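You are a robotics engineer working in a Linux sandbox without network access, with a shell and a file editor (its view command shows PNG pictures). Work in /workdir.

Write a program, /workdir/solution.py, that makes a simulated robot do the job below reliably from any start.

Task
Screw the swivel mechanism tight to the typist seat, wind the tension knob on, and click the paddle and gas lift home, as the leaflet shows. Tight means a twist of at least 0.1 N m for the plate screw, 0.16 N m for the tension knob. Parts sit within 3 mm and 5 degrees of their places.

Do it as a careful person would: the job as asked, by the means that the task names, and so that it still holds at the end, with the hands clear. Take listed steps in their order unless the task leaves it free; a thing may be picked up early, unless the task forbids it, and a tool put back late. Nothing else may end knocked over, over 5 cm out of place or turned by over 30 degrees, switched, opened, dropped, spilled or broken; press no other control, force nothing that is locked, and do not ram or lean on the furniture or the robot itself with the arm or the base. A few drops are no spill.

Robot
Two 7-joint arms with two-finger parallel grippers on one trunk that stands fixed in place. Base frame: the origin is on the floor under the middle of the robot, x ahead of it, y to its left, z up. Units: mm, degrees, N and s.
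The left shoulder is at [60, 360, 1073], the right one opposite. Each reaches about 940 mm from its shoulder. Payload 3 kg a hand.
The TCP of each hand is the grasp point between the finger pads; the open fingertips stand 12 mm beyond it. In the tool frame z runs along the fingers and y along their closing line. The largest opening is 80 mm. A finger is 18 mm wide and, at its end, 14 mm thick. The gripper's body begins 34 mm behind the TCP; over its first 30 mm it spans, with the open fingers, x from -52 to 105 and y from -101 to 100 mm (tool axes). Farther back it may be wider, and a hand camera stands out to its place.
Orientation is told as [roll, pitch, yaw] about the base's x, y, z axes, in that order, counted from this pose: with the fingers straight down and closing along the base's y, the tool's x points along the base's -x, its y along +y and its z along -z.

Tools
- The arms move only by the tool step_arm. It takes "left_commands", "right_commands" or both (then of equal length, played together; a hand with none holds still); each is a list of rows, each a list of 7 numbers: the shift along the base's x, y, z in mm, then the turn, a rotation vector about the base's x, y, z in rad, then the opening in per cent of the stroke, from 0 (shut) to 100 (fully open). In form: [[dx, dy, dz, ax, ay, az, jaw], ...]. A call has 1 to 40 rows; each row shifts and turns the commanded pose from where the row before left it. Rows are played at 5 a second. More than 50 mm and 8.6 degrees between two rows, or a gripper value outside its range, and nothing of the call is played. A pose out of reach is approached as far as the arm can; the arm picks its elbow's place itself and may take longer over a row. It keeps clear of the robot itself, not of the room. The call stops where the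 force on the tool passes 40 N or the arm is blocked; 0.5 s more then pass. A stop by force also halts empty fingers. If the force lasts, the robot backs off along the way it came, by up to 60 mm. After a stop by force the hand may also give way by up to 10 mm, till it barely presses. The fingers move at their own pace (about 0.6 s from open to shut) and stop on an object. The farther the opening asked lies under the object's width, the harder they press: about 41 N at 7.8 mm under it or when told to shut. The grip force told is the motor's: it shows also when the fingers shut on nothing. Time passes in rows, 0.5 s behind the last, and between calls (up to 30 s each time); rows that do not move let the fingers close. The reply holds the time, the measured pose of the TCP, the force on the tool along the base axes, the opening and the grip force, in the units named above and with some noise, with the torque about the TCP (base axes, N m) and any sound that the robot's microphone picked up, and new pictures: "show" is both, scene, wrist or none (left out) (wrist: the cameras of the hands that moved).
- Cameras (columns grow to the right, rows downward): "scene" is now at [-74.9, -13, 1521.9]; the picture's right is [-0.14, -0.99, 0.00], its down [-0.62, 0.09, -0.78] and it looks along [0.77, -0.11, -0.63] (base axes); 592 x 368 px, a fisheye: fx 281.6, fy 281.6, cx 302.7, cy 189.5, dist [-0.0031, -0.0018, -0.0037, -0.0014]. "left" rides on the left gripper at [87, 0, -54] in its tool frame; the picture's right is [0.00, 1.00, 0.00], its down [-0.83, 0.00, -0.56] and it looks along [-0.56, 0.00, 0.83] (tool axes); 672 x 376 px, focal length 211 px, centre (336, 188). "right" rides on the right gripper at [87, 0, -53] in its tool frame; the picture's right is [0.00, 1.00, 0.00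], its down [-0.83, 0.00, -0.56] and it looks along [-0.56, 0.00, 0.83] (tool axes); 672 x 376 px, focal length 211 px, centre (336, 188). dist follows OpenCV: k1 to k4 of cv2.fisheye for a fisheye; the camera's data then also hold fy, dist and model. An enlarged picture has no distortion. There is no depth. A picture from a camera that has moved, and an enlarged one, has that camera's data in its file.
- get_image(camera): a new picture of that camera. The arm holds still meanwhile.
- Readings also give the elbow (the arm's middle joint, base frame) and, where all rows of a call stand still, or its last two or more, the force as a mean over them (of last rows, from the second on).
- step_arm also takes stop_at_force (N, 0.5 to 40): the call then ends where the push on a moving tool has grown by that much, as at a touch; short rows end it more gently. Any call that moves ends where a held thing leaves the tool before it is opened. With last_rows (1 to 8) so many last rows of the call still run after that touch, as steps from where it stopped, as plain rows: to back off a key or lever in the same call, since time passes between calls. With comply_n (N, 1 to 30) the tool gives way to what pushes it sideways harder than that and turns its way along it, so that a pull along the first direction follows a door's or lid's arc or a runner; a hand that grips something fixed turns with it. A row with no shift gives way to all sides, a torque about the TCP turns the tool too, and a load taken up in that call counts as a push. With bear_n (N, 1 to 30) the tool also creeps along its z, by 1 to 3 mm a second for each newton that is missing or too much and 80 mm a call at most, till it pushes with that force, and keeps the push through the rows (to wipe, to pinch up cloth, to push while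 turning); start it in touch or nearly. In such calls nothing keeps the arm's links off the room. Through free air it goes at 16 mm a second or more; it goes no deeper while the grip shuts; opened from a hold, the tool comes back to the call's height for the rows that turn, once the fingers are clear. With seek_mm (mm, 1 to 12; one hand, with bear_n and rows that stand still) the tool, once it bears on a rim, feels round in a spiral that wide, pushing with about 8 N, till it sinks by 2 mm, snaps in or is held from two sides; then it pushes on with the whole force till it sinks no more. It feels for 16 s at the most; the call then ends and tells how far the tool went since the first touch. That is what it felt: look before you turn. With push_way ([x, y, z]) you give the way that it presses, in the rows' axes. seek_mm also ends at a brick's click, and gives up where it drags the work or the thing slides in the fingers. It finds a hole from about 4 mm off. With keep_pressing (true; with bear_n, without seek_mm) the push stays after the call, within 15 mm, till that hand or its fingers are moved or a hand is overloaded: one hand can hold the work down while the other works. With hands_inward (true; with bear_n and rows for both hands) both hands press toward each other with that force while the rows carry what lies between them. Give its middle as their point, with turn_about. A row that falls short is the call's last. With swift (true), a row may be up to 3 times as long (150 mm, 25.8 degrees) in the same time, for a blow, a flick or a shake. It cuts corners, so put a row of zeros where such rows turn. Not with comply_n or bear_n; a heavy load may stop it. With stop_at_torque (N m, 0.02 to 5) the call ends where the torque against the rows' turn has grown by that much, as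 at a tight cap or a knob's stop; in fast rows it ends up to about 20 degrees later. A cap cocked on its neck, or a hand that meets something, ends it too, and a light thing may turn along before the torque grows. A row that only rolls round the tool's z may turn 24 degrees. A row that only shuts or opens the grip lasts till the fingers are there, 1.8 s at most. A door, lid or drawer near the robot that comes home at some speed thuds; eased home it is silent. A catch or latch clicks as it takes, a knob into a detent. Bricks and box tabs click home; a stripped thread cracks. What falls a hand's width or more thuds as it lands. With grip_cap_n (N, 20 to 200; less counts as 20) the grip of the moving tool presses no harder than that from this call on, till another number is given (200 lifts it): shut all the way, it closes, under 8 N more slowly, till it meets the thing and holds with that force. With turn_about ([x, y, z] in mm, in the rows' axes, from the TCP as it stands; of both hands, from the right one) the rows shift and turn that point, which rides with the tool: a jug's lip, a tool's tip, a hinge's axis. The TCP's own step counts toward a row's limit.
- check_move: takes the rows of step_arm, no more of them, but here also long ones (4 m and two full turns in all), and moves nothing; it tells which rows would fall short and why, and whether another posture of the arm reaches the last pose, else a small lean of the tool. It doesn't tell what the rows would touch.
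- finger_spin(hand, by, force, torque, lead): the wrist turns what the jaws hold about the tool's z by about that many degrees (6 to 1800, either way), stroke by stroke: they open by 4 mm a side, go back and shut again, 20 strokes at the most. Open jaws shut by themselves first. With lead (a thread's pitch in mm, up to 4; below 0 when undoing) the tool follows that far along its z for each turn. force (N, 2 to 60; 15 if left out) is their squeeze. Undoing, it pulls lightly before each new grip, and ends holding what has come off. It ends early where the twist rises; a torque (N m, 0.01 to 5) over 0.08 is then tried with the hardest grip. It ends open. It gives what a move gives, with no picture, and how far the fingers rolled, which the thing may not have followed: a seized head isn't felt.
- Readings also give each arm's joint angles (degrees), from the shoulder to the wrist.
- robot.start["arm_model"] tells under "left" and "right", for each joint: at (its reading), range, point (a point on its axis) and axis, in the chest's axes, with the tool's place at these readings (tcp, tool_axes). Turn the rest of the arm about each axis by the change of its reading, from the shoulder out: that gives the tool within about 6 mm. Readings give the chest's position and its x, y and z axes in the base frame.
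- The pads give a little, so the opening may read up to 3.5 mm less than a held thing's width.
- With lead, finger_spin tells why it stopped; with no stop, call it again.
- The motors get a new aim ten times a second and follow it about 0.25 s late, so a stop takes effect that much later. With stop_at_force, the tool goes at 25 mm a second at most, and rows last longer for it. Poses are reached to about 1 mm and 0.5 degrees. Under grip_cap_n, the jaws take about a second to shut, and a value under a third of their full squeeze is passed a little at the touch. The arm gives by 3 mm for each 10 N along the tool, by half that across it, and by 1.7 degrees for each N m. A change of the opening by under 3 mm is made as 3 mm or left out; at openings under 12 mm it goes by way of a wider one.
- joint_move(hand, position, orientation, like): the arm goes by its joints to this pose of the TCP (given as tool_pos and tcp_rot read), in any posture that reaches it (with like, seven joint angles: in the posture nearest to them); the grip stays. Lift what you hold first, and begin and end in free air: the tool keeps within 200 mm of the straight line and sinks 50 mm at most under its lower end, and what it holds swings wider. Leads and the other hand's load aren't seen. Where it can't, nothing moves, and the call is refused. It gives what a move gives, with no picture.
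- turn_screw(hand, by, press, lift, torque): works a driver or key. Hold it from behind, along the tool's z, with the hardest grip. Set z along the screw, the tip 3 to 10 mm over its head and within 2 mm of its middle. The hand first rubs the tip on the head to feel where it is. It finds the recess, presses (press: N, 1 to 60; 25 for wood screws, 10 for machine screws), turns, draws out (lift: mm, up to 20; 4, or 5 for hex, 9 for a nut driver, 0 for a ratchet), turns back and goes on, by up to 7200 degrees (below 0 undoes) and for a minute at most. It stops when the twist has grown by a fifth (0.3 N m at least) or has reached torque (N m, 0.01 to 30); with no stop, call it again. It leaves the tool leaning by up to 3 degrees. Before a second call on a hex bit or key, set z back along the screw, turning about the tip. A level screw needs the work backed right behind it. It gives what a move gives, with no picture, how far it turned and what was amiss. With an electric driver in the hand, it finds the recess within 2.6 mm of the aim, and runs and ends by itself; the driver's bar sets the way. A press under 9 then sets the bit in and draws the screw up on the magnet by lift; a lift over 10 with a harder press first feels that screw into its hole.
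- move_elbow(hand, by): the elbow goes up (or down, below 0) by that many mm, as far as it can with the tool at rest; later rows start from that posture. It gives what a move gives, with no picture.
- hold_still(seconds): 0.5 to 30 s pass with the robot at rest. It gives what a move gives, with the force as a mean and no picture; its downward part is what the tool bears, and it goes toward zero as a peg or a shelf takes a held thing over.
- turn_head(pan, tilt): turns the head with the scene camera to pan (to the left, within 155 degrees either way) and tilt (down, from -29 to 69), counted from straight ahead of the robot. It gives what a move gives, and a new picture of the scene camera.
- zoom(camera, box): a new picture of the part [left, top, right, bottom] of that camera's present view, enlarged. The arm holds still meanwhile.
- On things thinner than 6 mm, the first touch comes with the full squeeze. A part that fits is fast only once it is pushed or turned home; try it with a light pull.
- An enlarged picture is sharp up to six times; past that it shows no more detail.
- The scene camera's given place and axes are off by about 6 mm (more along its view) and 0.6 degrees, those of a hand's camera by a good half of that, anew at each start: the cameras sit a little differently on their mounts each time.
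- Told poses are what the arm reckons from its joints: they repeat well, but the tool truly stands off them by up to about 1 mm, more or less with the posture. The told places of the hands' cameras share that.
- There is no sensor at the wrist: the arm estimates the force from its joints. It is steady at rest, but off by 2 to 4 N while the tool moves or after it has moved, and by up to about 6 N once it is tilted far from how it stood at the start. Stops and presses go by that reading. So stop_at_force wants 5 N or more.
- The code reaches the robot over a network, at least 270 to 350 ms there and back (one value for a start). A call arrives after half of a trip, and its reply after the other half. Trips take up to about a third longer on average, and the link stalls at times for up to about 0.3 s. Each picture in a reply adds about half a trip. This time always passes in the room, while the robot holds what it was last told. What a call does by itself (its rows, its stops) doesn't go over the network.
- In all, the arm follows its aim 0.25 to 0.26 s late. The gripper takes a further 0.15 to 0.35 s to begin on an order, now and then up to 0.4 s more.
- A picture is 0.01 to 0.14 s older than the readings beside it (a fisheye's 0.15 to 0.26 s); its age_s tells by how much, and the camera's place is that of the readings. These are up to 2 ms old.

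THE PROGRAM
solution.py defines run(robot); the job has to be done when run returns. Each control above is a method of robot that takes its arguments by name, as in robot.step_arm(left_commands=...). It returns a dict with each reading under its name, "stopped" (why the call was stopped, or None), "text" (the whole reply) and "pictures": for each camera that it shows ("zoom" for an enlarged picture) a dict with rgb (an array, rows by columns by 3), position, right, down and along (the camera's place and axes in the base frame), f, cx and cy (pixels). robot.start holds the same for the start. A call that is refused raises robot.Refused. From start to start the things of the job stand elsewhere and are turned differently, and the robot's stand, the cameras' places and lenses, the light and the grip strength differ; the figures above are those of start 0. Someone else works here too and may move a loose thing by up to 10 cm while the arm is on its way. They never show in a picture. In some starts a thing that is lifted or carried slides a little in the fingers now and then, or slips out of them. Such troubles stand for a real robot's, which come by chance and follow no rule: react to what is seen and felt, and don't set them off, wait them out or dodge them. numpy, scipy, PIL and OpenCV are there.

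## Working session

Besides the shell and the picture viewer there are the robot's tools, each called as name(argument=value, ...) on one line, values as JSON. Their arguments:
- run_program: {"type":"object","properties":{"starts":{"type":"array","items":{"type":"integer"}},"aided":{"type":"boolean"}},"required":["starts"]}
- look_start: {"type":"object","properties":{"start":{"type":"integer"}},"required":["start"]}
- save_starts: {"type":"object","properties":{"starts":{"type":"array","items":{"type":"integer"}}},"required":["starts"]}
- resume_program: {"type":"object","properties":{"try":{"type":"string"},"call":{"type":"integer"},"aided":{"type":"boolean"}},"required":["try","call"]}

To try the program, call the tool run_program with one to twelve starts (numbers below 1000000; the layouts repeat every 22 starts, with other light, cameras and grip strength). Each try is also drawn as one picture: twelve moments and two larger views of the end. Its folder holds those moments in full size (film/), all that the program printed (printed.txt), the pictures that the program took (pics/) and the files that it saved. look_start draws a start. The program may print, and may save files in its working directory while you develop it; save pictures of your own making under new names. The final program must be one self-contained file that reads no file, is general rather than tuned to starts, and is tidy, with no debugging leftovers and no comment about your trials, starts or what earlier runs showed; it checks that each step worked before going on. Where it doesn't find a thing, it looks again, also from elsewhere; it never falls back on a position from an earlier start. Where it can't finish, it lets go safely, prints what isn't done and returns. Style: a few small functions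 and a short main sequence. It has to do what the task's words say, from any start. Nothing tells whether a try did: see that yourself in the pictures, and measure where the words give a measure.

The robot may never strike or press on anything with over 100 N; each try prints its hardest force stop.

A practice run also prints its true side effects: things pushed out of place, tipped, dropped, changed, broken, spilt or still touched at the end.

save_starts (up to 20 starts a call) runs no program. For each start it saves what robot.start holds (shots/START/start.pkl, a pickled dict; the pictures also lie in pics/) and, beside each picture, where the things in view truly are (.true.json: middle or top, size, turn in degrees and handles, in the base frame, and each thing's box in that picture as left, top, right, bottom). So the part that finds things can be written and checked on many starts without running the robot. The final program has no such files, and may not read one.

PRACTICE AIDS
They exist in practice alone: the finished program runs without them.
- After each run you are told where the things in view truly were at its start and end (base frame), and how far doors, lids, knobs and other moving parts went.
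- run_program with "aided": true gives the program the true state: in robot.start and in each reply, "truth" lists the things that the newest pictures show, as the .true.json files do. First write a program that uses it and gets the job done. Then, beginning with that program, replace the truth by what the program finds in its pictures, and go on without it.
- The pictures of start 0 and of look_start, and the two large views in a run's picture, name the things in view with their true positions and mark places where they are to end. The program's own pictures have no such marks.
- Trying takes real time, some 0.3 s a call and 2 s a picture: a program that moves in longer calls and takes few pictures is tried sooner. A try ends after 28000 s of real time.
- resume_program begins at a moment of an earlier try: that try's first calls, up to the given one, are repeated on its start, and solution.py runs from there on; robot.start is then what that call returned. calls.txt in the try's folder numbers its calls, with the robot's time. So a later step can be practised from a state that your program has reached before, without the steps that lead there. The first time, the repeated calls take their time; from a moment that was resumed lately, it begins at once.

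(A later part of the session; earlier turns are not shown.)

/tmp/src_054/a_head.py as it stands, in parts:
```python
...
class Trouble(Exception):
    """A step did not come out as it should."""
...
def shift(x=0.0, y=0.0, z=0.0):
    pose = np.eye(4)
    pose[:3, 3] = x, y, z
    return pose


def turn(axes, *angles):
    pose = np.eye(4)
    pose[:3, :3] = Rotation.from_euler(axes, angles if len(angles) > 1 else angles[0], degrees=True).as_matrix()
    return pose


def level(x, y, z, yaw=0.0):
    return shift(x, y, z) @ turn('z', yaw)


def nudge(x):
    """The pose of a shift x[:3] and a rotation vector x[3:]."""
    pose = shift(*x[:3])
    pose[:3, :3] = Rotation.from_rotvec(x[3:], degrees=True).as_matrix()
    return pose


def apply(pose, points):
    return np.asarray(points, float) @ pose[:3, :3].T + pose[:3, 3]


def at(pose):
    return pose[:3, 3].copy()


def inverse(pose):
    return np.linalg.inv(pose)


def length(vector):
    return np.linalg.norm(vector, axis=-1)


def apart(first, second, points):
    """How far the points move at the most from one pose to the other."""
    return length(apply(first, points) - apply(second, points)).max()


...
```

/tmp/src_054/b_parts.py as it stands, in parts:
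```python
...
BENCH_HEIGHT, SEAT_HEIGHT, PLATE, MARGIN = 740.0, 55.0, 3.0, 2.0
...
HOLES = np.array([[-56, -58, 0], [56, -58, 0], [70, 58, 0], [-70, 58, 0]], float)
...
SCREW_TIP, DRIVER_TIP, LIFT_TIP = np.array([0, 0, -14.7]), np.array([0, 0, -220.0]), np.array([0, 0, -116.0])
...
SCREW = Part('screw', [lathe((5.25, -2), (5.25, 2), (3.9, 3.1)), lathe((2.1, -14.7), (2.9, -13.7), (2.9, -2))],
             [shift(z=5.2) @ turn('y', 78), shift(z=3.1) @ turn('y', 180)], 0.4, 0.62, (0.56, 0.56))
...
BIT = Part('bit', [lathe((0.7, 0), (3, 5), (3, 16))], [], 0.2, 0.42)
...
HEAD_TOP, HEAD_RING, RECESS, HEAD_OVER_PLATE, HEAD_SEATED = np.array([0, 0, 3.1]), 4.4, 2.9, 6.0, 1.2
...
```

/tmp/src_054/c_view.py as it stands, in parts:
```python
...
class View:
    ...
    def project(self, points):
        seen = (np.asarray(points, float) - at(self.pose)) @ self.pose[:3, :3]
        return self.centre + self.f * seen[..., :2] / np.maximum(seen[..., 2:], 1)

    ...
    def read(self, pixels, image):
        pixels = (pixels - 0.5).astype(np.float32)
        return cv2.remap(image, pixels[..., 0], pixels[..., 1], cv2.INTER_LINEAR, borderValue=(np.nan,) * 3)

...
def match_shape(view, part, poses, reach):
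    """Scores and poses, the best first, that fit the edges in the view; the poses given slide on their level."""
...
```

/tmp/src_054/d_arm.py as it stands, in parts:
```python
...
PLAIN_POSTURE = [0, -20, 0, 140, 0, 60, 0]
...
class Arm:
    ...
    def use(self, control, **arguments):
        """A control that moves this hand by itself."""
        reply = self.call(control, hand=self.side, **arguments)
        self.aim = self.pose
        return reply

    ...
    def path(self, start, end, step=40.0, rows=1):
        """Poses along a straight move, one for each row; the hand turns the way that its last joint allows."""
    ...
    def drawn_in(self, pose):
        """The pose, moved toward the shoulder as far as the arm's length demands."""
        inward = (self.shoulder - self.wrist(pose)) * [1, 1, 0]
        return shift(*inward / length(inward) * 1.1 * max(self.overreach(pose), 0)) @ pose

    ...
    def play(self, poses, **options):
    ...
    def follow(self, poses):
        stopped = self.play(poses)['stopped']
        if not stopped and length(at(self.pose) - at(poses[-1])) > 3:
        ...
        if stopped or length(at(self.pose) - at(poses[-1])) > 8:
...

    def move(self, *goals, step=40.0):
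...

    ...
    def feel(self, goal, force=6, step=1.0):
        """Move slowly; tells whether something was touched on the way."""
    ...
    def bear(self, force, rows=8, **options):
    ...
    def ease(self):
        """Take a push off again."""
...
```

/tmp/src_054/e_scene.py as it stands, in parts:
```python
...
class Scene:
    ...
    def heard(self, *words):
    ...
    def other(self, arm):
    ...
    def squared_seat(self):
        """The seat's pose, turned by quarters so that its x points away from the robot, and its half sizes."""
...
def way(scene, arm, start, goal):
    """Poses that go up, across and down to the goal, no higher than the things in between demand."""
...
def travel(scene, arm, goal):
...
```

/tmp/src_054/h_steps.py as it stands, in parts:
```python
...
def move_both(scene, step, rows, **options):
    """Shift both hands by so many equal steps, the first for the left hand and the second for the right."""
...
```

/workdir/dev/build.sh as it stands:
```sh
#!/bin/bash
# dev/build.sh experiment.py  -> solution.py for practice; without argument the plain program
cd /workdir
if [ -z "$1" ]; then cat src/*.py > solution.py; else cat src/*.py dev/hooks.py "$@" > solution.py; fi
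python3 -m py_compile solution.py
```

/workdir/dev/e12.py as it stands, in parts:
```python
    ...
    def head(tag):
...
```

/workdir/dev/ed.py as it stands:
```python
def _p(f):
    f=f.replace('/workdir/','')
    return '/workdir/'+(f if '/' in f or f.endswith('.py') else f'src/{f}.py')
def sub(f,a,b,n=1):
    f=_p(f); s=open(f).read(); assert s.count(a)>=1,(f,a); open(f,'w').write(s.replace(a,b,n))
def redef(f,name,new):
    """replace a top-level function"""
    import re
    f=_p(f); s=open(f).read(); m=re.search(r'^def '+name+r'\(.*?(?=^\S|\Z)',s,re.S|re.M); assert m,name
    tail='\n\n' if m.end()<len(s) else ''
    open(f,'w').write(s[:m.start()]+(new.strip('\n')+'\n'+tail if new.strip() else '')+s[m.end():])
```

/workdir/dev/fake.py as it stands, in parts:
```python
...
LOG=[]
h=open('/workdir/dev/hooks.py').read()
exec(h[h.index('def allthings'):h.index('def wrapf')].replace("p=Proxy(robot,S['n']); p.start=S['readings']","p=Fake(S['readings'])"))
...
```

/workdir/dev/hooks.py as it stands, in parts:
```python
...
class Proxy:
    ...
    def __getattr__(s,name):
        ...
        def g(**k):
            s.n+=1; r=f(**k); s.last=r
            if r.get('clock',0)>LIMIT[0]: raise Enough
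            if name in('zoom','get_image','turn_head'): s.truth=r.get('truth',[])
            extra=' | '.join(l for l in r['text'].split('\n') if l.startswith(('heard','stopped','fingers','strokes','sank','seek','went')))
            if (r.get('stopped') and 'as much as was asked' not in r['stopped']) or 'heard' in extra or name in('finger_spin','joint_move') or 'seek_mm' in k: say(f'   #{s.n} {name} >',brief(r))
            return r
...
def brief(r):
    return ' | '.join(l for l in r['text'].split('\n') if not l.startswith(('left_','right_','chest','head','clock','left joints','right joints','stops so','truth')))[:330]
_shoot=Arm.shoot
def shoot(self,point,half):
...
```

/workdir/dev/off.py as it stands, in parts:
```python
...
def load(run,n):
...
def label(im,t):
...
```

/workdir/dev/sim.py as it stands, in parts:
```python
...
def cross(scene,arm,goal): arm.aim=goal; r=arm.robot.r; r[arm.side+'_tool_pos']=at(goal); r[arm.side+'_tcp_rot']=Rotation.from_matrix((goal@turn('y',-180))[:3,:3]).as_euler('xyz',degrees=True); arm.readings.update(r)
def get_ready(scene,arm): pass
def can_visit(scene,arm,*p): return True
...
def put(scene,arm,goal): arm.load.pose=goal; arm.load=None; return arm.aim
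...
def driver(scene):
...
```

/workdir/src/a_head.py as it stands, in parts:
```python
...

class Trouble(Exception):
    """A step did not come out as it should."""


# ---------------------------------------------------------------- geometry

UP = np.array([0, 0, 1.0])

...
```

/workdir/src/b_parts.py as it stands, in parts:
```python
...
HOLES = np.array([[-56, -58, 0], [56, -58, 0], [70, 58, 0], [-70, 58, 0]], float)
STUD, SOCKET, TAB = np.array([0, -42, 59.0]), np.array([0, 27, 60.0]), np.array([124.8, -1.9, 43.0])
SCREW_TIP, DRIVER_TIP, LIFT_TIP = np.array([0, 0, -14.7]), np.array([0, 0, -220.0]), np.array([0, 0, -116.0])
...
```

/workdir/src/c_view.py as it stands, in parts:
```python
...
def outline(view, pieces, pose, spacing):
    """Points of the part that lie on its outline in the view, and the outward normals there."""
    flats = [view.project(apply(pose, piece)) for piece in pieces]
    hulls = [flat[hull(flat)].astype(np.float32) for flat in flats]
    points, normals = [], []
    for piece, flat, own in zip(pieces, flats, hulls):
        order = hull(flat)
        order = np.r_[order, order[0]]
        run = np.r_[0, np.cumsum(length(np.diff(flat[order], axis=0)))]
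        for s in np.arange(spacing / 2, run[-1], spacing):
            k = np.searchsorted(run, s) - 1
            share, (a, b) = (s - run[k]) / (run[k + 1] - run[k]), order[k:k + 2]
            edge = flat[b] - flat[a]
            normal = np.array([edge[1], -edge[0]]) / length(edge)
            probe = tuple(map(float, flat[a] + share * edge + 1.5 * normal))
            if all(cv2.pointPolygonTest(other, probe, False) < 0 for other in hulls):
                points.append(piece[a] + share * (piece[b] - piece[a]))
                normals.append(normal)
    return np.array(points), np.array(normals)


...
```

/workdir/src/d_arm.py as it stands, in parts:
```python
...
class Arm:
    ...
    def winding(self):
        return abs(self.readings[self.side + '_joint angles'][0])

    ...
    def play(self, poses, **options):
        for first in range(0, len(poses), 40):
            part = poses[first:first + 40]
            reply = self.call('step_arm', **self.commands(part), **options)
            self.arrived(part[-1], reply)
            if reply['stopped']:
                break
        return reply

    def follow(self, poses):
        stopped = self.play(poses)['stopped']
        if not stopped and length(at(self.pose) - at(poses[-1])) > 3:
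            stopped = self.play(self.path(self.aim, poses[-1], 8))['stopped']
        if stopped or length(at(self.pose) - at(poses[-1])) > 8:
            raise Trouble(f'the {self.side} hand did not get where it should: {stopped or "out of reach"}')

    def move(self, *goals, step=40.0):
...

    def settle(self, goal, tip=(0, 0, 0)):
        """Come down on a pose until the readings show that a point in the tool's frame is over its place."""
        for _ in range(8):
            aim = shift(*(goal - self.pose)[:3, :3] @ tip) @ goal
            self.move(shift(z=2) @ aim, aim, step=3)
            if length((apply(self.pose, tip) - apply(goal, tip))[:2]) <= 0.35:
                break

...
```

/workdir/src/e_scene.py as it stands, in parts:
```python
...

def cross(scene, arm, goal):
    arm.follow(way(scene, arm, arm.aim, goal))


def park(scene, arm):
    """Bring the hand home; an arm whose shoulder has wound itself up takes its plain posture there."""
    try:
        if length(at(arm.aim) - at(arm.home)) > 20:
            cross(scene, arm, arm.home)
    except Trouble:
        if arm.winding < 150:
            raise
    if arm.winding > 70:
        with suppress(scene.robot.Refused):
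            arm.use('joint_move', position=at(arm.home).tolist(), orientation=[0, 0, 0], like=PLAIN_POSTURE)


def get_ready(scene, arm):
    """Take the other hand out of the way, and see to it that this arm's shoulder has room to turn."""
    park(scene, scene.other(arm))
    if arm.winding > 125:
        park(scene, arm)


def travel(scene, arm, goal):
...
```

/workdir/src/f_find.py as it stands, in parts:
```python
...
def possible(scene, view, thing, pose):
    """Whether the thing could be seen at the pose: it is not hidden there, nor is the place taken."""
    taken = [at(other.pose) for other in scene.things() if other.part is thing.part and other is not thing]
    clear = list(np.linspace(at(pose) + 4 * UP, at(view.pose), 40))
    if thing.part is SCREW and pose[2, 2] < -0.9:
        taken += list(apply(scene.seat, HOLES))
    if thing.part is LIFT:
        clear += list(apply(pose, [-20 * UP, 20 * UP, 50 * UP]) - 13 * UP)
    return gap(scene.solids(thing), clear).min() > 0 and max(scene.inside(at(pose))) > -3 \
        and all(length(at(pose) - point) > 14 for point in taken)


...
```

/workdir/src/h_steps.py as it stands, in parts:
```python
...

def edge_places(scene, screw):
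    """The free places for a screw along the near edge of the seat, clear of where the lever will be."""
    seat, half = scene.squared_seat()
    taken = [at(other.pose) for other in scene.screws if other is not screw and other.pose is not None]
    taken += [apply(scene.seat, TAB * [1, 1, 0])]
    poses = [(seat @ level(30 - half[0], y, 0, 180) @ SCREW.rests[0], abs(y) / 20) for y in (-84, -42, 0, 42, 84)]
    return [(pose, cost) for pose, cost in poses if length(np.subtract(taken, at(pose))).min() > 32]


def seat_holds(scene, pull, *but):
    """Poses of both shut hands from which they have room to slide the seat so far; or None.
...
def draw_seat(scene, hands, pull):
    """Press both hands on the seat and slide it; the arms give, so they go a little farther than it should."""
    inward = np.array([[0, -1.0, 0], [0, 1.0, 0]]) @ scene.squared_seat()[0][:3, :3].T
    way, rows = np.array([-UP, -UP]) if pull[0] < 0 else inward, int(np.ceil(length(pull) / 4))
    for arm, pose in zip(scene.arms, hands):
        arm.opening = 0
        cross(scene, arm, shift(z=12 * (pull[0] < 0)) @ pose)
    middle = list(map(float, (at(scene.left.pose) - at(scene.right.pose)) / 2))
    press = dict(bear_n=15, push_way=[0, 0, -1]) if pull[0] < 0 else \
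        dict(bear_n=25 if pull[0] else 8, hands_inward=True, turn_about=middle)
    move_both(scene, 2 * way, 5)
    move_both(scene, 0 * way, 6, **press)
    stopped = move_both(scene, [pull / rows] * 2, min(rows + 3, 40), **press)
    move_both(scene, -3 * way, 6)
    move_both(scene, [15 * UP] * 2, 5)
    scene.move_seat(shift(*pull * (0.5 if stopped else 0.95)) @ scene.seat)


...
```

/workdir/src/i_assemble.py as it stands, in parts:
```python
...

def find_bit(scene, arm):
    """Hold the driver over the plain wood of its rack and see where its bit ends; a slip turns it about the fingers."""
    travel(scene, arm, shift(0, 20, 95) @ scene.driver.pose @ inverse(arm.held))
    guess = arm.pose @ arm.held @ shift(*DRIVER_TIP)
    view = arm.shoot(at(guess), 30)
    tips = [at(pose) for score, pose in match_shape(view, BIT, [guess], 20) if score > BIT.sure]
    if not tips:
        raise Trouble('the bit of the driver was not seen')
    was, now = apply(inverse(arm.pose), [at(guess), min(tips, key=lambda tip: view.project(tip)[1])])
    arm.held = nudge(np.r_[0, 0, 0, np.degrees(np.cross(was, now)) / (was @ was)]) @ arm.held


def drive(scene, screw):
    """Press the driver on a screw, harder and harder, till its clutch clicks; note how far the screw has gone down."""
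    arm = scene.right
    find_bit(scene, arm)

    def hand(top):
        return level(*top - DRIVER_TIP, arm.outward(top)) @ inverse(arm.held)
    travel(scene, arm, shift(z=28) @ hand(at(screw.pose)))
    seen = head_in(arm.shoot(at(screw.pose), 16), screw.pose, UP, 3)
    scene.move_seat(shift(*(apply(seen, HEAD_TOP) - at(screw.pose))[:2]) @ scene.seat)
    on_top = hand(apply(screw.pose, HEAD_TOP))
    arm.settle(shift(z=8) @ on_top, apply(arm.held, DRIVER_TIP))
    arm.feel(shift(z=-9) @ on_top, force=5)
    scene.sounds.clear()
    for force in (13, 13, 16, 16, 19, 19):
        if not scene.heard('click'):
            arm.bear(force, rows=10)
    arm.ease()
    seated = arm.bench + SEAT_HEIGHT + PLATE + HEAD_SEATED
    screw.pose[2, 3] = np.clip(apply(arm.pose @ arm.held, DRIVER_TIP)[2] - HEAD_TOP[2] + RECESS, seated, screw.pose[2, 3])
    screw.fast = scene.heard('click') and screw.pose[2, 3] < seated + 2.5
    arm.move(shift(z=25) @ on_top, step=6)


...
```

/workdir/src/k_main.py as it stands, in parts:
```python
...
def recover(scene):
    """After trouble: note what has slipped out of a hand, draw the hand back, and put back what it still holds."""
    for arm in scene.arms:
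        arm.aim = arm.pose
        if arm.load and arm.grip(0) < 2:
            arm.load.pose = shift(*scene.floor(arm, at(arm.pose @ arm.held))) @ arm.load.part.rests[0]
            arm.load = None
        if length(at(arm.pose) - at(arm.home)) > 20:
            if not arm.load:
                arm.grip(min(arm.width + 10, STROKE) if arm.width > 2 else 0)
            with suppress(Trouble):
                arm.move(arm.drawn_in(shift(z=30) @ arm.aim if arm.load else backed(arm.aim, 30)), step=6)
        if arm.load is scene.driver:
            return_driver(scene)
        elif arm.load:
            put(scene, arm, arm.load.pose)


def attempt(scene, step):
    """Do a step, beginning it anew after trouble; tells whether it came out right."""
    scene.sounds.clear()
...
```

```bash
cd /workdir && python3 - <<'E'
exec(open('/workdir/dev/ed.py').read())
sub('a_head','''class Trouble(Exception):
    """A step did not come out as it should."""
''','''class Trouble(Exception):
    """A step did not come out as it should."""


class OutOfReach(Trouble):
    """The joints of an arm did not allow a move."""
''')
sub('d_arm','''        return abs(self.readings[self.side + '_joint angles'][0])''','''        """How far the shoulder, the upper arm or the forearm has rolled."""
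        return max(map(abs, self.readings[self.side + '_joint angles'][:5:2]))''')
sub('d_arm','''            if reply['stopped']:
                break
        return reply
''','''            if reply['stopped'] or 'out of reach' in reply['text']:
                break
        return reply
''')
sub('d_arm','''        if not stopped and length(at(self.pose) - at(poses[-1])) > 3:
            stopped = self.play(self.path(self.aim, poses[-1], 8))['stopped']
        if stopped or length(at(self.pose) - at(poses[-1])) > 8:
            raise Trouble(f'the {self.side} hand did not get where it should: {stopped or "out of reach"}')
''','''        if not stopped and 3 < length(at(self.pose) - at(poses[-1])) < 45:
            stopped = self.play(self.path(self.aim, poses[-1], 8))['stopped']
        if stopped:
            raise Trouble(f'the {self.side} hand was stopped: {stopped}')
        if apart(self.pose, poses[-1], 40 * np.eye(3)) > 8:
            raise OutOfReach(f'the {self.side} hand did not get where it should')
''')
sub('d_arm','''    def settle(self''','''    def unwind(self):
        """Lift the hand into free air and take it home by its joints, into the plain posture."""
        self.play(self.path(self.aim, self.drawn_in(shift(z=max(self.home[2, 3] - self.aim[2, 3], 0)) @ self.aim)))
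        for ahead in (0, 120):
            with suppress(self.robot.Refused):
                self.use('joint_move', position=list(at(self.home) + [ahead, 0, 0]), orientation=[0, 0, 0], like=PLAIN_POSTURE)
                return

    def settle(self''')
sub('d_arm','''                self.use('joint_move', position=list(at(self.home) + [ahead, 0, 0]), orientation=[0, 0, 0], like=PLAIN_POSTURE)
''','''                position = apply(shift(ahead), at(self.home)).tolist()
                self.use('joint_move', position=position, orientation=[0, 0, 0], like=PLAIN_POSTURE)
''')
redef('e_scene','cross','''
def cross(scene, arm, goal):
    """Go to a pose over all things; an arm whose joints come to their end on the way begins anew from home."""
    try:
        arm.follow(way(scene, arm, arm.aim, goal))
    except OutOfReach:
        arm.unwind()
        arm.follow(way(scene, arm, arm.aim, goal))
''')
redef('e_scene','park','''
def park(scene, arm):
    """Bring the hand home; an arm that has wound itself up takes its plain posture there."""
    if length(at(arm.aim) - at(arm.home)) > 20:
        cross(scene, arm, arm.home)
    if arm.winding > 70:
        arm.unwind()
''')
redef('e_scene','get_ready','''
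def get_ready(scene, arm):
    """Take the other hand out of the way, and see to it that this arm's joints have room to roll."""
    park(scene, scene.other(arm))
    if arm.winding > 125 and not arm.load:
        park(scene, arm)
''')
sub('b_parts','''STUD, SOCKET, TAB =''','''LABEL = np.array([0, -123, 0.0])
STUD, SOCKET, TAB =''')
sub('f_find','''        taken += list(apply(scene.seat, HOLES))''','''        taken += list(apply(scene.seat, [*HOLES, LABEL]))''')
sub('f_find','''    """Whether the thing could be seen at the pose: it is not hidden there, nor is the place taken."""''','''    """Whether the thing could be seen at the pose: it is not hidden there, nor is the place taken.

    The inserts and the round letter on the seat's label look like a screw that stands on its head.
    """''')
redef('h_steps','edge_places','''
def edge_places(scene, screw):
    """The free places for a screw along the near edge of the seat, clear of the lever and rather not on the label."""
    seat, half = scene.squared_seat()
    taken = [at(other.pose) for other in scene.screws if other is not screw and other.pose is not None]
    taken += [apply(scene.seat, TAB * [1, 1, 0])]
    poses = [seat @ level(30 - half[0], y, 0, 180) @ SCREW.rests[0] for y in (-84, -42, 0, 42, 84)]
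    return [(pose, length(at(pose) - at(seat)) / 8 + 12 * (length(at(pose) - apply(scene.seat, LABEL)) < 25))
            for pose in poses if length(np.subtract(taken, at(pose))).min() > 32]
''')
sub('h_steps','''    for arm, pose in zip(scene.arms, hands):
        arm.opening = 0
        cross(scene, arm, shift(z=12 * (pull[0] < 0)) @ pose)
    middle = list(map(float, (at(scene.left.pose) - at(scene.right.pose)) / 2))
    press = dict(bear_n=15, push_way=[0, 0, -1]) if pull[0] < 0 else \\
        dict(bear_n=25 if pull[0] else 8, hands_inward=True, turn_about=middle)
    move_both(scene, 2 * way, 5)
''','''    park(scene, scene.right)
    for arm, pose in zip(scene.arms, hands):
        arm.opening = 0
        cross(scene, arm, shift(z=12 * (pull[0] < 0)) @ pose)
    if pull[0] < 0:
        press = dict(bear_n=15, push_way=[0, 0, -1])
        if not all(arm.feel(shift(z=-8) @ pose) for arm, pose in zip(scene.arms, hands)):
            raise Trouble('the seat was not felt')
    else:
        middle = (at(scene.left.pose) - at(scene.right.pose)) / 2
        press = dict(bear_n=25 if pull[0] else 8, hands_inward=True, turn_about=middle.tolist())
        move_both(scene, 2 * way, 5)
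''')
redef('i_assemble','find_bit','''
def find_bit(scene, arm):
    """Hold the driver over the plain wood of its rack and see where its bit ends.

    A slip turns the driver about the fingers' closing line, so the bit stays midway between them.
    """
    for slip in (0, 6, -6, 12, -12):
        held = turn('y', slip) @ arm.held
        travel(scene, arm, shift(0, 20, 95) @ scene.driver.pose @ inverse(held))
        guess = arm.pose @ held @ shift(*DRIVER_TIP)
        view = arm.shoot(at(guess), 30)
        tips = [at(pose) for score, pose in match_shape(view, BIT, [guess], 20)
                if score > BIT.sure and abs(apply(inverse(arm.pose), at(pose))[1]) < 4]
        if tips:
            was, now = apply(inverse(arm.pose), [at(guess), min(tips, key=lambda tip: view.project(tip)[1])])
            arm.held = nudge(np.r_[0, 0, 0, np.degrees(np.cross(was, now)) / (was @ was)]) @ held
            return
    raise Trouble('the bit of the driver was not seen')
''')
sub('i_assemble','''    arm.feel(shift(z=-9) @ on_top, force=5)
    scene.sounds.clear()
    for force in (13, 13, 16, 16, 19, 19):
        if not scene.heard('click'):
            arm.bear(force, rows=10)
    arm.ease()
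    seated = arm.bench + SEAT_HEIGHT + PLATE + HEAD_SEATED
    screw.pose[2, 3] = np.clip(apply(arm.pose @ arm.held, DRIVER_TIP)[2] - HEAD_TOP[2] + RECESS, seated, screw.pose[2, 3])
    screw.fast = scene.heard('click') and screw.pose[2, 3] < seated + 2.5
    arm.move''','''    if arm.feel(shift(z=-9) @ on_top, force=5):
        scene.sounds.clear()
        for force in (13, 13, 16, 16, 19, 19):
            if not scene.heard('click'):
                arm.bear(force, rows=10)
        arm.ease()
        seated = arm.bench + SEAT_HEIGHT + PLATE + HEAD_SEATED
        height = apply(arm.pose @ arm.held, DRIVER_TIP)[2] - HEAD_TOP[2] + RECESS
        screw.pose[2, 3] = np.clip(height, seated, screw.pose[2, 3])
        screw.fast = scene.heard('click') and screw.pose[2, 3] < seated + 2.5
    arm.move''')
sub('c_view','for piece, flat, own in zip(pieces, flats, hulls):','for piece, flat in zip(pieces, flats):')
sub('k_main','''        elif arm.load:
            put(scene, arm, arm.load.pose)
''','''        elif arm.load:
            put(scene, arm, arm.load.pose)
    for arm in scene.arms:
        with suppress(Trouble):
            park(scene, arm)
''')
sub('k_main','draw the hand back, and put back what it still holds."""','put back what it still holds, and park both."""')
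sub('dev/hooks.py','''or 'heard' in extra or''','''or 'heard' in extra or (name=='step_arm' and 'out of reach' in r['text']) or''')
sub('dev/hooks.py','''if not l.startswith(('left_','right_','chest','head','clock','left joints','right joints','stops so','truth')))[:330]''','''if not l.startswith(('left_','right_','chest','head','clock','left joints','right joints','stops so','truth')))[:330]+(str([[int(q) for q in r[h+'_joint angles']] for h in ('left','right')]) if 'out of reach' in r['text'] and 'left_joint angles' in r else '')''')
E
cat dev/e24.py | head -40; cat dev/fake.py | head -70; cat dev/sim.py
```

```text
def two(scene,pull,force,slow,fast):
    pull=np.array(pull,float); seat,half=scene.squared_seat()
    for arm in scene.arms: park(scene,arm)
    for arm in scene.arms:
        arm.opening=0
        hand=seat@hand_at((-40,arm.sign*125,0),180,0)@shift(z=-FINGERTIP)
        hand=seat@hand_at((-40,arm.sign*125,0),90*arm.sign,10)@shift(z=-FINGERTIP)
        if not free(scene.solids('seat'),arm,hand): say('not free',arm.side); hand=seat@hand_at((-60,arm.sign*125,0),180,0)@shift(z=-FINGERTIP)
        cross(scene,arm,shift(z=9)@hand); arm.feel(shift(z=-6)@hand)
    was=true(scene,'seat',cam='right'); press=dict(bear_n=force,push_way=[0,0,-1]); way=pull/length(pull)
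    F=lambda:np.r_[scene.left.force,scene.right.force].round().tolist()
    move_both(scene,np.zeros((2,3)),5,**press); f0=F()
    steps=np.r_[np.full(int(14/slow),slow),np.full(int(length(pull)/fast),fast)][:40]
    commands={}
    for arm in scene.arms: commands.update(arm.commands(shift(*way*s)@arm.aim for s in np.cumsum(steps)))
    st=scene.left.call('step_arm',**commands,**press)['stopped']; f1=F()
    for arm in scene.arms: arm.aim=arm.pose
    move_both(scene,[np.array([0,0,3.])]*2,8); move_both(scene,[np.array([0,0,15.])]*2,4)
    now=true(scene,'seat',cam='right')
    say(' TWO',force,slow,fast,way*steps.sum(),st and st[:30],f0,f1,'moved',np.subtract(now[0][0],was[0][0])[:2],now[0][1]-was[0][1])
    scene.seat=level(*now[0][0][:2],scene.seat[2,3],now[0][1])
def main(robot):
    scene,arm=lite(robot,'left'); scene.right.bench=arm.bench
    for a in (((-90,0,0),14,1,4),((40,0,0),14,1,2),((0,40,0),14,1,2),((0,-40,0),14,1,3),((30,30,0),12,1,2),((-40,-30,0),12,2,4),((30,0,0),17,.7,2),((0,30,0),17,.7,3)):
        safely(scene,two,scene,*a)
def run(robot):
    try: main(Proxy(robot))
    except Enough: say('limit')
# kinematic stand-in for planning tests: perception is replaced by the stored poses
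exec(open('/workdir/dev/off.py').read())
import time
class Fake:
    Refused=type('Refused',(Exception,),{})
    def __init__(s,readings): s.start=dict(readings); s.r=dict(readings); s.n=0; s.rows=0; s.worst=-999; s.truth=[]
    def joint_move(s,**k): s.r[k["hand"]+"_joint angles"]=[0]*7; return dict(s.r,stopped=None,text="")
    def check_move(s,**k): return dict(text='every row is in reach')
    def step_arm(s,**k):
        s.n+=1
        for side in('left','right'):
            rows=k.get(side+'_commands') or []
            assert len(rows)<=40
            for r in rows:
                assert length(r[:3])<=50.01 and length(r[3:6])<=np.radians(8.6),r
                s.r[side+'_tool_pos']=np.add(s.r[side+'_tool_pos'],r[:3])
                s.r[side+'_tcp_rot']=(Rotation.from_rotvec(r[3:6])*Rotation.from_euler('xyz',s.r[side+'_tcp_rot'],degrees=True)).as_euler('xyz',degrees=True)
                s.r[side+'_gripper_width']=r[6]*.8; s.rows+=1
        return dict(s.r,stopped=None,text='')
def take(scene,arm,thing,grip):
    arm.opening=grip.opening
    travel(scene, arm, backed(thing.pose @ grip.pose))
    arm.feel(thing.pose@grip.pose,step=4); arm.grip(np.mean(grip.widths))
    arm.load,arm.held=thing,inverse(grip.pose); LOG.append(f'{arm.side[0]}:{thing.part.name.split()[-1]}({grip.cost:.0f})')
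def find(scene,arm,thing): look(scene,arm,scene.floor(arm,at(thing.pose)),15+1.25*extent(thing.part))
def find_seat(scene,arm): look(scene,arm,at(scene.seat),110)
Arm.shoot=lambda s,p,h:None
LOG=[]
h=open('/workdir/dev/hooks.py').read()
exec(h[h.index('def allthings'):h.index('def wrapf')].replace("p=Proxy(robot,S['n']); p.start=S['readings']","p=Fake(S['readings'])"))
def why(scene,arm,pose,opening,*but):
    names=[n for n in FIXTURES]+['seat']+[t.part.name for t in scene.things() for _ in t.solids()]
    out=[(round(room([s],arm,pose,opening),1),n) for s,n in zip(scene.solids(),names)]
    return sorted(out)[:3],round(arm.overreach(pose)),round(arm.split(pose)[1])
from layouts import layout
def make(k,rng):
    S=pickle.load(open(f'/workdir/shots/{k}/start.pkl','rb')); scene=Scene(Fake(S)); T={}
    for t in layout(k): T.setdefault(t['name'],[]).append(t)
    g=lambda n:T[n][0]; c=lambda n:g(n)['centre'][:2]
    scene.seat=level(*c('typist seat'),795,g('typist seat')['yaw'])
    scene.station=shift(*c('electric cross screwdriver'),740); scene.driver.pose=scene.station@DRIVER.rests[0]
    scene.mechanism.pose=level(*c('swivel mechanism'),740,g('swivel mechanism')['yaw'])@shift(-24)
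    scene.knob.pose=shift(*c('tension knob'),740)
    scene.paddle.pose=level(*c('lever paddle'),740,g('lever paddle')['yaw']-90)@shift(0,-29)
    l=g('short gas lift'); scene.lift.pose=level(*l['centre'][:2],740,l['yaw']+(0 if k==0 else 81 if k==5 else rng.uniform(0,360)))@LIFT.rests[0 if l['tilt']>45 else 1]@shift(z=19*(l['tilt']>45))
    scene.screws=[Thing(SCREW,level(*t['centre'][:2],740,rng.uniform(0,360))@shift(5.7)@SCREW.rests[0]) for t in T['plate screw']]
    for a in scene.arms: a.move(a.home)
    return scene
def why2(scene,arm,pose,opening,but=()):
    names=[n for n in FIXTURES]+['seat']+[t.part.name for t in scene.things() if t not in but for _ in t.solids()]
    P=np.vstack([HAND,fingers(opening)]); out=[]
    for s,n in zip(scene.solids(*but),names):
        g=gap([s],apply(pose,P)); out.append((round(float(g.min()),1),n,P[g.argmin()].round().astype(int).tolist()))
    return [o for o in sorted(out) if o[0]<5]

_draw=draw_seat
def draw_seat(scene,hands,way): LOG.append(f'seat{way[:2].round()}'); _draw(scene,hands,way)
_drag=drag
def drag(scene,arm,thing):
    f=Arm.feel; Arm.feel=lambda s,goal,**k:(f(s,goal,**k),True)[1]
    try: r=_drag(scene,arm,thing)
    finally: Arm.feel=f
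    LOG.append(f'drag {thing.part.name} {r}'); return r
# fast planner test: no perception, no travel
exec(open('/workdir/dev/plan.py').read())
import copy
def cross(scene,arm,goal): arm.aim=goal; r=arm.robot.r; r[arm.side+'_tool_pos']=at(goal); r[arm.side+'_tcp_rot']=Rotation.from_matrix((goal@turn('y',-180))[:3,:3]).as_euler('xyz',degrees=True); arm.readings.update(r)
def get_ready(scene,arm): pass
def can_visit(scene,arm,*p): return True
def find(scene,arm,t): pass
def find_seat(scene,arm): pass
def take(scene,arm,thing,grip):
    arm.opening=grip.opening; cross(scene,arm,thing.pose@grip.pose); arm.opening=np.mean(grip.widths)
    arm.load,arm.held=thing,inverse(grip.pose); LOG.append(f'{arm.side[0]}:{thing.part.name.split()[-1]}({grip.cost:.0f})')
def put(scene,arm,goal): arm.load.pose=goal; arm.load=None; return arm.aim
def close_on(arm,thing,grip): arm.load,arm.held=thing,inverse(grip.pose); LOG.append('rod')
def draw_seat(scene,hands,pull): LOG.append(f'seat{pull[:2].round().astype(int)}'); scene.move_seat(shift(*pull)@scene.seat)
def bare(scene):
    for a in scene.arms: a.load=None
def random_scene(seed):
    rng=np.random.default_rng(seed); s=surveyed(1); U=rng.uniform; s.left.bench=s.right.bench=740
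    s.station=shift(805,rng.choice([-363,-313,-263,-213,-163]),740); s.driver.pose=s.station@DRIVER.rests[0]; o=at(s.station)
    for t in (s.mechanism,s.knob,s.paddle,s.lift,*s.screws): t.pose=None
    fixed=apply(s.station,np.vstack([FIXTURES[n] for n in('rack','strip')]))
    while True:
        s.seat=level(*o+[U(-100,-28),U(226,306),55],-90+np.clip(rng.normal(0,4),-9,9))
        if gap([solid(s.seat,SEAT*[1,1,2]+[0,0,50],60)],fixed).min()>0: break
    def place(t,xs,ys,rest,least,pts=None):
        for _ in range(5000):
            p=level(*o+[U(*xs),U(*ys),0],U(0,360))@rest
            P=apply(p,cloud(t.part)) if pts is None else pts(p)
            if s.inside(at(p))[0]<0 and gap(s.walls(t,at(p)),P).min()>least: t.pose=p; return
        raise Exception('no place')
    place(s.mechanism,(-190,-85),(555,640),shift(-24),19); place(s.knob,(-10,140),(465,715),shift(),22); place(s.paddle,(-36,130),(520,665),shift(0,-29),26)
    place(s.lift,(-265,-66),(-161,0),LIFT.rests[1] if rng.random()<.1 else LIFT.rests[0]@shift(z=18.5),1,lambda p:apply(p,LIFT_SKIN)+[0,0,6])
    for t in s.screws:
        while t.pose is None or gap([solid(s.lift.pose,LIFT.pieces[1])],t.points()).min()<5:
            lift,s.lift.pose=s.lift.pose,None; place(t,(-280,-60),(-163,340),shift(5.7)@SCREW.rests[0],rng.choice([2,12,12,15,18])); s.lift.pose=lift
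    return s
def mech(scene):
    m=scene.mechanism
    if pick(scene,scene.left,m,[(scene.seat,0)]) is None: raise Trouble('mechanism')
    put(scene,scene.left,scene.seat); m.fitted=True
def screws(scene):
    for k in np.argsort(apply(scene.seat, HOLES)[:, 1]):
        foot = apply(scene.mechanism.pose, HOLES[k]); screw = min((each for each in scene.screws if not each.fitted), key=lambda each: length(at(each.pose) - foot))
        arm,goal=fetch_screw(scene,screw,k); put(scene,arm,shift(*foot+9*UP)); screw.fitted=True
def driver(scene):
    take_driver(scene); scene.right.load=None
def knob(scene):
    stud = scene.mechanism.pose @ shift(*STUD); arm,goal=fetch(scene,scene.knob,turns_at(stud),upright_grips); put(scene,arm,shift(z=-KNOB_TRAVEL)@goal)
def paddle(scene):
    tab = scene.mechanism.pose @ shift(*TAB); arm,goal=fetch(scene,scene.paddle,[(tab @ turn('z', -90), 0)], side_grips); put(scene,arm,shift(z=-17)@goal)
def lift(scene):
    put(scene,*fetch(scene, scene.lift, turns_at(shift(*apply(scene.mechanism.pose, SOCKET) - LIFT_TIP - 30 * UP))))
def find_driver(scene): pass
def sink_lift(scene,mouth):
    arm,goal=fetch(scene, scene.lift, turns_at(shift(*mouth - LIFT_TIP - 30 * UP))); put(scene,arm,goal); LOG.append('BLOCK')
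def simulate(name,scene,steps=None,tries=2):
    out=[]; t0=time.time(); first=plan(scene,name,.42)
    for step in steps or (lay_screws,bring_seat_near,mech,screws,driver,knob,paddle,lift):
        for scene.tries in range(tries):
            LOG.clear()
            try: step(scene); err=None
            except Trouble as e: err=e; bare(scene)
            if step not in(mech,screws,driver) or err: out.append(' '.join(LOG)+(f' !{err}' if err else ''))
            if not err: break
        if err: break
    print(name,'FAIL '+step.__name__ if err else 'ok',round(time.time()-t0),'|'.join(out).replace('screw','s')[:420],flush=True)
    if err: grid([first,plan(scene,name+' end',.42)],2,f'/tmp/fail_{name}.png')
    return scene
def get(name): return surveyed(int(name)) if name.isdigit() else random_scene(int(name[1:]))
if sys.argv[0].endswith('sim.py'):
    for name in sys.argv[1:]: simulate(name,get(name))
```

```bash
cd /workdir && (OMP_NUM_THREADS=1 timeout 250 python3 dev/sim.py 1 2 3 & OMP_NUM_THREADS=1 timeout 250 python3 dev/sim.py 12 13 18; wait) 2>&1 | cut -c1-250; dev/build.sh dev/full.py; python3 dev/lint.py | tail -20; cp -r src /tmp/src_056
```

```text
1 ok 15 r:s(26) r:s(7) r:s(21) r:s(22)|seat[-53   0]|l:knob(12) l:knob(0)|l:paddle(7)|r:lift(0)
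12 ok 31 r:s(0) r:s(26) r:s(13) seat[ 0 30] r:s(35)|seat[-94   0]|l:knob(8) l:knob(0)|l:paddle(21) l:paddle(10)|drag gas lift True r:lift(4)
2 ok 28 r:s(0) r:s(1) seat[ 0 30] r:s(8) l:mechanism(-15) seat[ 0 30] r:s(32)|seat[-51   0]|l:knob(8) l:knob(0)|l:paddle(21) l:paddle(2)|r:lift(0)
3 ok 10 r:s(0) r:s(0) r:s(4) r:s(14)|seat[-113    0]|l:knob(8) l:knob(0)|l:paddle(7)|r:lift(0)
13 ok 29 r:s(1) r:s(29) r:s(6) seat[ 0 30] l:mechanism(-15) drag knob True l:knob(18) seat[ 0 30] seat[ 0 30] r:s(7)|seat[-115    0] seat[   0 -104]|l:knob(8) l:knob(0)|l:paddle(24) l:paddle(10)|r:lift(5)
18 ok 20 r:s(0) r:s(0) r:s(16) drag gas lift True r:s(12)|seat[-63   0]|l:knob(0)|l:paddle(18) l:paddle(2)|r:lift(9)
undefined set()
unused set()
long [139, 395, 818, 929, 955, 958, 1058, 1113, 1252, 1254, 1344, 1412, 1480] lines 1937
```

run_program(starts=[45,46,47,48,49,50,52,53,54,55,56,62])

```text
start 45: the program ran to its end; ended at 1606 s after 581 calls; force stops 1, the hardest at 40 N; side effects: none; picture: runs/056_start45/film.png
truly, at the start (base frame, mm): typist seat middle [709.0, -17.0, 767.0], turned 2.0 degrees; swivel mechanism middle [671.0, 340.0, 770.0], turned 111.0 degrees; plate screw middle [661.0, -338.0, 744.0], turned -180.0 degrees; plate screw middle [609.0, -425.0, 744.0], turned -109.0 degrees; plate screw middle [702.0, -294.0, 744.0], turned 171.0 degrees; plate screw middle [540.0, -260.0, 744.0], turned -154.0 degrees; tension knob middle [911.0, 380.0, 754.0], turned 124.0 degrees; lever paddle middle [820.0, 344.0, 750.0], turned -84.0 degrees; short gas lift middle [540.0, -334.0, 765.0], turned 39.0 degrees; electric cross screwdriver middle [805.0, -263.0, 899.0], turned -90.0 degrees; cross screwdriver middle [805.0, -348.0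, 841.0], turned -90.0 degrees; way bar (green end pushed in: it drives in; red: o middle [800.0, -263.0, 848.0], slid to 5.0 (shut -5.0, open 5.0); electric cross screwdriver shaft middle [806.0, -263.0, 795.0], turned to -0.0 degrees (shut 0.0, open 360.0)
truly, at the end (base frame, mm): typist seat middle [658.0, -20.0, 767.0], turned 1.0 degrees; swivel mechanism middle [681.0, -20.0, 825.0], turned 1.0 degrees; plate screw middle [587.0, 37.0, 793.0], turned 22.0 degrees; plate screw middle [603.0, -79.0, 793.0], turned 97.0 degrees; plate screw middle [727.0, 39.0, 793.0], turned -37.0 degrees; tension knob middle [658.0, -62.0, 855.0], turned 127.0 degrees; lever paddle middle [813.0, -21.0, 831.0], turned 1.0 degrees; short gas lift middle [657.0, 7.0, 923.0], turned -126.0 degrees
truly, parts that move: way bar (green end pushed in: it drives in; red: o slides from -5 (shut) to 5 (open) mm: 5 at the start, 5 to 5 on the way, 5 at the end; electric cross screwdriver shaft turns from 0 (shut) to 360 (open) degrees: -0 at the start, -8169.3 to -0 on the way, -8169.3 at the end
 True [659.  -18.9 794.8] y0.7 []
seat right [659.1 -18.9 794.8] y0.2 []
 inspect 458 knob True [911.5 379.4 740.2] y0.0 []
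 inspect 460 knob True [910.3 379.8 740.2] y0.0 []
 take left knob [911.4 379.7 740.2] y0.0 lean [ -9. -24.] cost 12.5 w 39.8 # 467
 carried True left knob # 480
 inspect 482 knob True [769.  399.8 740.2] y0.0 []
 take left knob [769.1 400.4 740.2] y0.0 lean [0. 0.] cost 0.0 w 39.8 # 489
   shape circle 491 [-1.9 -1.2  0. ] [0.61, 0.41]
   feel mate # 500 True [-0.   0.9  9.1] [-0.2  1.   0.4]
  mate knob # 500 [-0.   0.9 -5.9]
   #501 finger_spin > fingers rolled: 1080.0 | strokes: 7
   #502 finger_spin > fingers rolled: 900.0 | strokes: 6
   #503 finger_spin > fingers rolled: 135.0 | strokes: 3 | stopped: the twist at the wrist rose to the torque asked for
   feel touch_top # 508 True [ 0.6  1.2 16.5] [-0.1 -1.6 -0.5]
  top knob right 1.5 []
CHECKPOINT wind_knob call 511 clock 1401.0
 inspect 513 mechanism True [658.9 -19.1 794.8] y0.6 []
seat right [658.9 -19.2 794.8] y0.1 []
 inspect 516 paddle True [817.4 375.6 740.2] y-174.1 []
 inspect 518 paddle True [817.4 375.5 740.2] y-173.9 []
 take left paddle [816.8 375.9 740.2] y-174.0 lean [-15.  -2.] cost 7.0 w 17.6 # 525
   shape tab 527 [-2.  -1.2  0. ] [0.87, 0.33]
   feel mate # 531 True [ 0.   0.3 10.9] [ 1.3 -0.1  1.8]
  mate paddle # 531 [  0.    0.3 -14.1]
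   bear fit_paddle 10 [782.4 -20.8 840.2] [ 0.1 -0.6  9.6]
   feel touch_top # 538 True [-0.1 -0.8 14.7] [-1.1 -0.9 -0.4]
  top paddle right -0.3 []
   bear press_home 15 [781.9 -21.5 855.7] [-2.2 -1.3 14.6]
   bear press_home 22 [781.9 -21.5 855.6] [-4.8 -2.6 21.2]
   #542 step_arm > heard: snap
   bear press_home 30 [781.8 -21.6 854.6] [-14.1  -7.9  30.5]
CHECKPOINT fit_paddle call 545 clock 1495.4
 inspect 548 mechanism True [659.  -19.1 794.8] y0.6 []
seat right [659.  -19.1 794.8] y0.1 []
 inspect 551 gas lift True [ 532.7 -316.9  764.8] y120.3 []
 take right gas lift [ 534.3 -320.6  764.8] y120.2 lean [-6. -3.] cost 1.4 w 48.0 # 559
   feel mate # 566 False [-0.4 -0.6 -1.2] [-1.8  2.2 -5.4]
  mate gas lift # 566 [ -0.4  -0.6 -19.2]
   bear sink_lift 10 [656.8   6.3 946.2] [-3.4  0.6  3.6]
 sunk [658.6   7.6 942. ] []
   feel touch_top # 574 True [-0.2 -0.4 21.6] [0.6 1.  2. ]
  top gas lift left 6.6 []
   bear press_home 15 [ 658.7    6.9 1033.9] [-0.3  0.2 15.1]
   #577 step_arm > heard: snap
   bear press_home 22 [ 658.3    7.  1033.1] [-3.   3.8 22.1]
CHECKPOINT fit_lift call 580 clock 1599.9
The seat is assembled.

start 46: the program ran to its end; ended at 1778 s after 657 calls; force stops 0; side effects: none; picture: runs/056_start46/film.png
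truly, at the start (base frame, mm): typist seat middle [707.0, -32.0, 767.0], turned -90.0 degrees; swivel mechanism middle [691.0, 297.0, 770.0], turned -117.0 degrees; plate screw middle [532.0, -314.0, 744.0], turned -173.0 degrees; plate screw middle [556.0, -402.0, 744.0], turned -104.0 degrees; plate screw middle [725.0, -293.0, 744.0], turned -81.0 degrees; tension knob middle [897.0, 355.0, 754.0], turned -65.0 degrees; lever paddle middle [898.0, 259.0, 750.0], turned -80.0 degrees; short gas lift middle [647.0, -422.0, 765.0], turned -125.0 degrees; electric cross screwdriver middle [805.0, -263.0, 899.0], turned -90.0 degrees; cross screwdriver middle [805.0, -348.0, 841.0], turned -90.0 degrees; way bar (green end pushed in: it drives in; red: o middle [800.0, -263.0, 848.0], slid to 5.0 (shut -5.0, open 5.0); electric cross screwdriver shaft middle [806.0, -263.0, 795.0], turned to -0.0 degrees (shut 0.0, open 360.0)
truly, at the end (base frame, mm): typist seat middle [654.0, 40.0, 767.0], turned -97.0 degrees; swivel mechanism middle [651.0, 17.0, 825.0], turned -97.0 degrees; plate screw middle [603.0, 103.0, 793.0], turned 7.0 degrees; plate screw middle [589.0, -8.0, 793.0], turned 93.0 degrees; plate screw middle [703.0, -36.0, 793.0], turned 121.0 degrees; plate screw middle [720.0, 103.0, 793.0], turned -7.0 degrees; tension knob middle [612.0, 46.0, 855.0], turned -11.0 degrees; lever paddle middle [634.0, -114.0, 831.0], turned -96.0 degrees; short gas lift middle [681.0, 38.0, 923.0], turned 180.0 degrees
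truly, parts that move: way bar (green end pushed in: it drives in; red: o slides from -5 (shut) to 5 (open) mm: 5 at the start, 5 to 5 on the way, 5 at the end; electric cross screwdriver shaft turns from 0 (shut) to 360 (open) degrees: -0 at the start, -8551.8 to -0 on the way, -8551.8 at the end
. ] [-1.2  1.6  1.6]
  mate knob # 557 [-0.1  0.7 -7. ]
   #558 finger_spin > fingers rolled: 1110.0 | strokes: 7
   #559 finger_spin > fingers rolled: 890.0 | strokes: 6
   #560 finger_spin > fingers rolled: 135.0 | strokes: 3 | stopped: the twist at the wrist rose to the torque asked for
   feel touch_top # 564 True [-0.9  0.8 15.2] [-1.9  1.7  1.9]
  top knob left 0.2 []
CHECKPOINT wind_knob call 567 clock 1541.2
 inspect 569 mechanism True [654.4  41.7 794.8] y-96.4 []
seat left [655.   41.3 794.8] y-96.4 []
 inspect 571 paddle True [892.  290.5 739.8] y-169.5 []
 inspect 573 paddle True [892.2 290.6 739.8] y-169.5 []
 take left paddle [892.  289.8 739.8] y-168.8 lean [  5. -25.] cost 21.3 w 21.1 # 580
 carried True left paddle # 586
 inspect 588 paddle True [873.4 290.5 739.8] y145.3 []
 take left paddle [873.7 290.3 739.8] y144.6 lean [ 20. -14.] cost 10.3 w 17.9 # 595
   shape tab 597 [-1.  -0.4  0. ] [0.92, 0.52]
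   feel mate # 606 True [-0.   0.1  9.7] [0.2 4.  2.8]
  mate paddle # 606 [ -0.    0.1 -15.3]
   bear fit_paddle 10 [638.  -81.9 839.7] [ 0.   5.3 10.7]
   feel touch_top # 613 True [ 1.1 -0.2 14.6] [-0.1 -2.2  0.1]
  top paddle right -0.4 []
   bear press_home 15 [638.8 -82.5 854.5] [-2.2 -3.8 16. ]
   bear press_home 22 [638.8 -82.4 854.4] [-4.3 -4.9 21.9]
   #617 step_arm > heard: snap
   bear press_home 30 [638.6 -82.7 853.4] [-8.3 -8.5 30.2]
CHECKPOINT fit_paddle call 620 clock 1669.2
 inspect 622 mechanism True [655.2  39.3 794.8] y-96.9 []
seat right [655.8  39.  794.8] y-96.9 []
 inspect 624 gas lift True [ 636.9 -437.8  764.8] y-125.3 []
 take right gas lift [ 635.9 -438.2  764.8] y-125.4 lean [-0.  0.] cost 0.0 w 48.4 # 632
   feel mate # 638 True [-0.7  0.2 19.4] [-0.7 -1.6 -2.8]
   #639 step_arm > the right tool went since the first touch: [-0.5, 2.6, -27.9] | stopped in row 8 (right hand): it sank and bears again, or is held from two sides; the commanded pose is now the measured one
   bear mate 8 [680.4  39.  950.4] [ 0.2 -3.1 -0.8]
  mate gas lift # 640 [ -1.    2.8 -26.5]
   bear sink_lift 10 [680.9  38.7 950.2] [-1.  -3.8  3.5]
 sunk [681.1  38.7 944.3] []
   feel touch_top # 649 True [-0.2 -1.8 18.7] [-1.2  2.4  1.6]
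  top gas lift left 3.7 []
   bear press_home 15 [ 682.9   37.8 1033.4] [-1.7  3.2 14. ]
   bear press_home 22 [ 683.4   36.8 1033. ] [-1.7  3.7 23.1]
   #653 step_arm > heard: snap
   bear press_home 30 [ 683.4   37.2 1032.5] [-4.   5.4 29.7]
CHECKPOINT fit_lift call 656 clock 1771.6
The seat is assembled.

start 47: the program ran to its end; ended at 1741 s after 629 calls; force stops 1, the hardest at 40 N; side effects: none; picture: runs/056_start47/film.png
truly, at the start (base frame, mm): typist seat middle [768.0, -82.0, 767.0], turned -94.0 degrees; swivel mechanism middle [678.0, 225.0, 770.0], turned -172.0 degrees; plate screw middle [539.0, -375.0, 744.0], turned -49.0 degrees; plate screw middle [628.0, -510.0, 744.0], turned 36.0 degrees; plate screw middle [567.0, -521.0, 744.0], turned -149.0 degrees; tension knob middle [847.0, 159.0, 754.0], turned -132.0 degrees; lever paddle middle [895.0, 248.0, 750.0], turned -10.0 degrees; short gas lift middle [718.0, -408.0, 837.0], turned -176.0 degrees; stool castor middle [597.0, 537.0, 782.0], turned -90.0 degrees; electric cross screwdriver middle [805.0, -362.0, 899.0], turned -90.0 degrees; way bar (green end pushed in: it drives in; red: o middle [800.0, -362.0, 848.0], slid to 5.0 (shut -5.0, open 5.0); cross screwdriver middle [805.0, -447.0, 841.0], turned -90.0 degrees; spindle bush middle [591.0, 455.0, 757.0], turned -90.0 degrees; stool castor middle [669.0, 537.0, 782.0], turned -90.0 degrees; castor sleeve middle [620.0, 625.0, 756.0], turned -90.0 degrees; castor sleeve middle [668.0, 625.0, 756.0], turned -90.0 degrees
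truly, at the end (base frame, mm): typist seat middle [657.0, -84.0, 767.0], turned -94.0 degrees; swivel mechanism middle [655.0, -107.0, 825.0], turned -95.0 degrees; plate screw middle [709.0, -158.0, 793.0], turned 109.0 degrees; tension knob middle [615.0, -79.0, 855.0], turned -161.0 degrees; lever paddle middle [642.0, -238.0, 831.0], turned -94.0 degrees; short gas lift middle [684.0, -85.0, 923.0], turned -159.0 degrees; stool castor middle [597.0, 537.0, 782.0], turned -90.0 degrees
truly, parts that move: way bar (green end pushed in: it drives in; red: o slides from -5 (shut) to 5 (open) mm: 5 at the start, 5 to 5 on the way, 5 at the end; electric cross screwdriver shaft turns from 0 (shut) to 360 (open) degrees: -0 at the start, -55969 to -0 on the way, -55969 at the end
[]
 take left knob [826.5 162.3 739.8] y-90.0 lean [-0. -0.] cost 0.0 w 39.8 # 537
   shape circle 539 [-1.   0.7  0. ] [0.76, 0.33]
   feel mate # 546 True [-0.4 -0.7  9.1] [ 1.2 -1.5  0.5]
  mate knob # 546 [-0.4 -0.7 -5.9]
   #547 finger_spin > fingers rolled: 1070.0 | strokes: 7
   #548 finger_spin > fingers rolled: 900.0 | strokes: 6
   #549 finger_spin > fingers rolled: 184.0 | strokes: 4 | stopped: the twist at the wrist rose to the torque asked for
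   feel touch_top # 554 True [ 0.9  0.1 15.3] [1.2 2.7 0.3]
  top knob right 0.3 []
CHECKPOINT wind_knob call 557 clock 1540.9
 inspect 559 mechanism True [658.1 -82.3 795.4] y-94.3 []
seat right [659.2 -82.3 795.4] y-94.3 []
 inspect 562 paddle True [864.9 254.1 739.8] y-100.0 []
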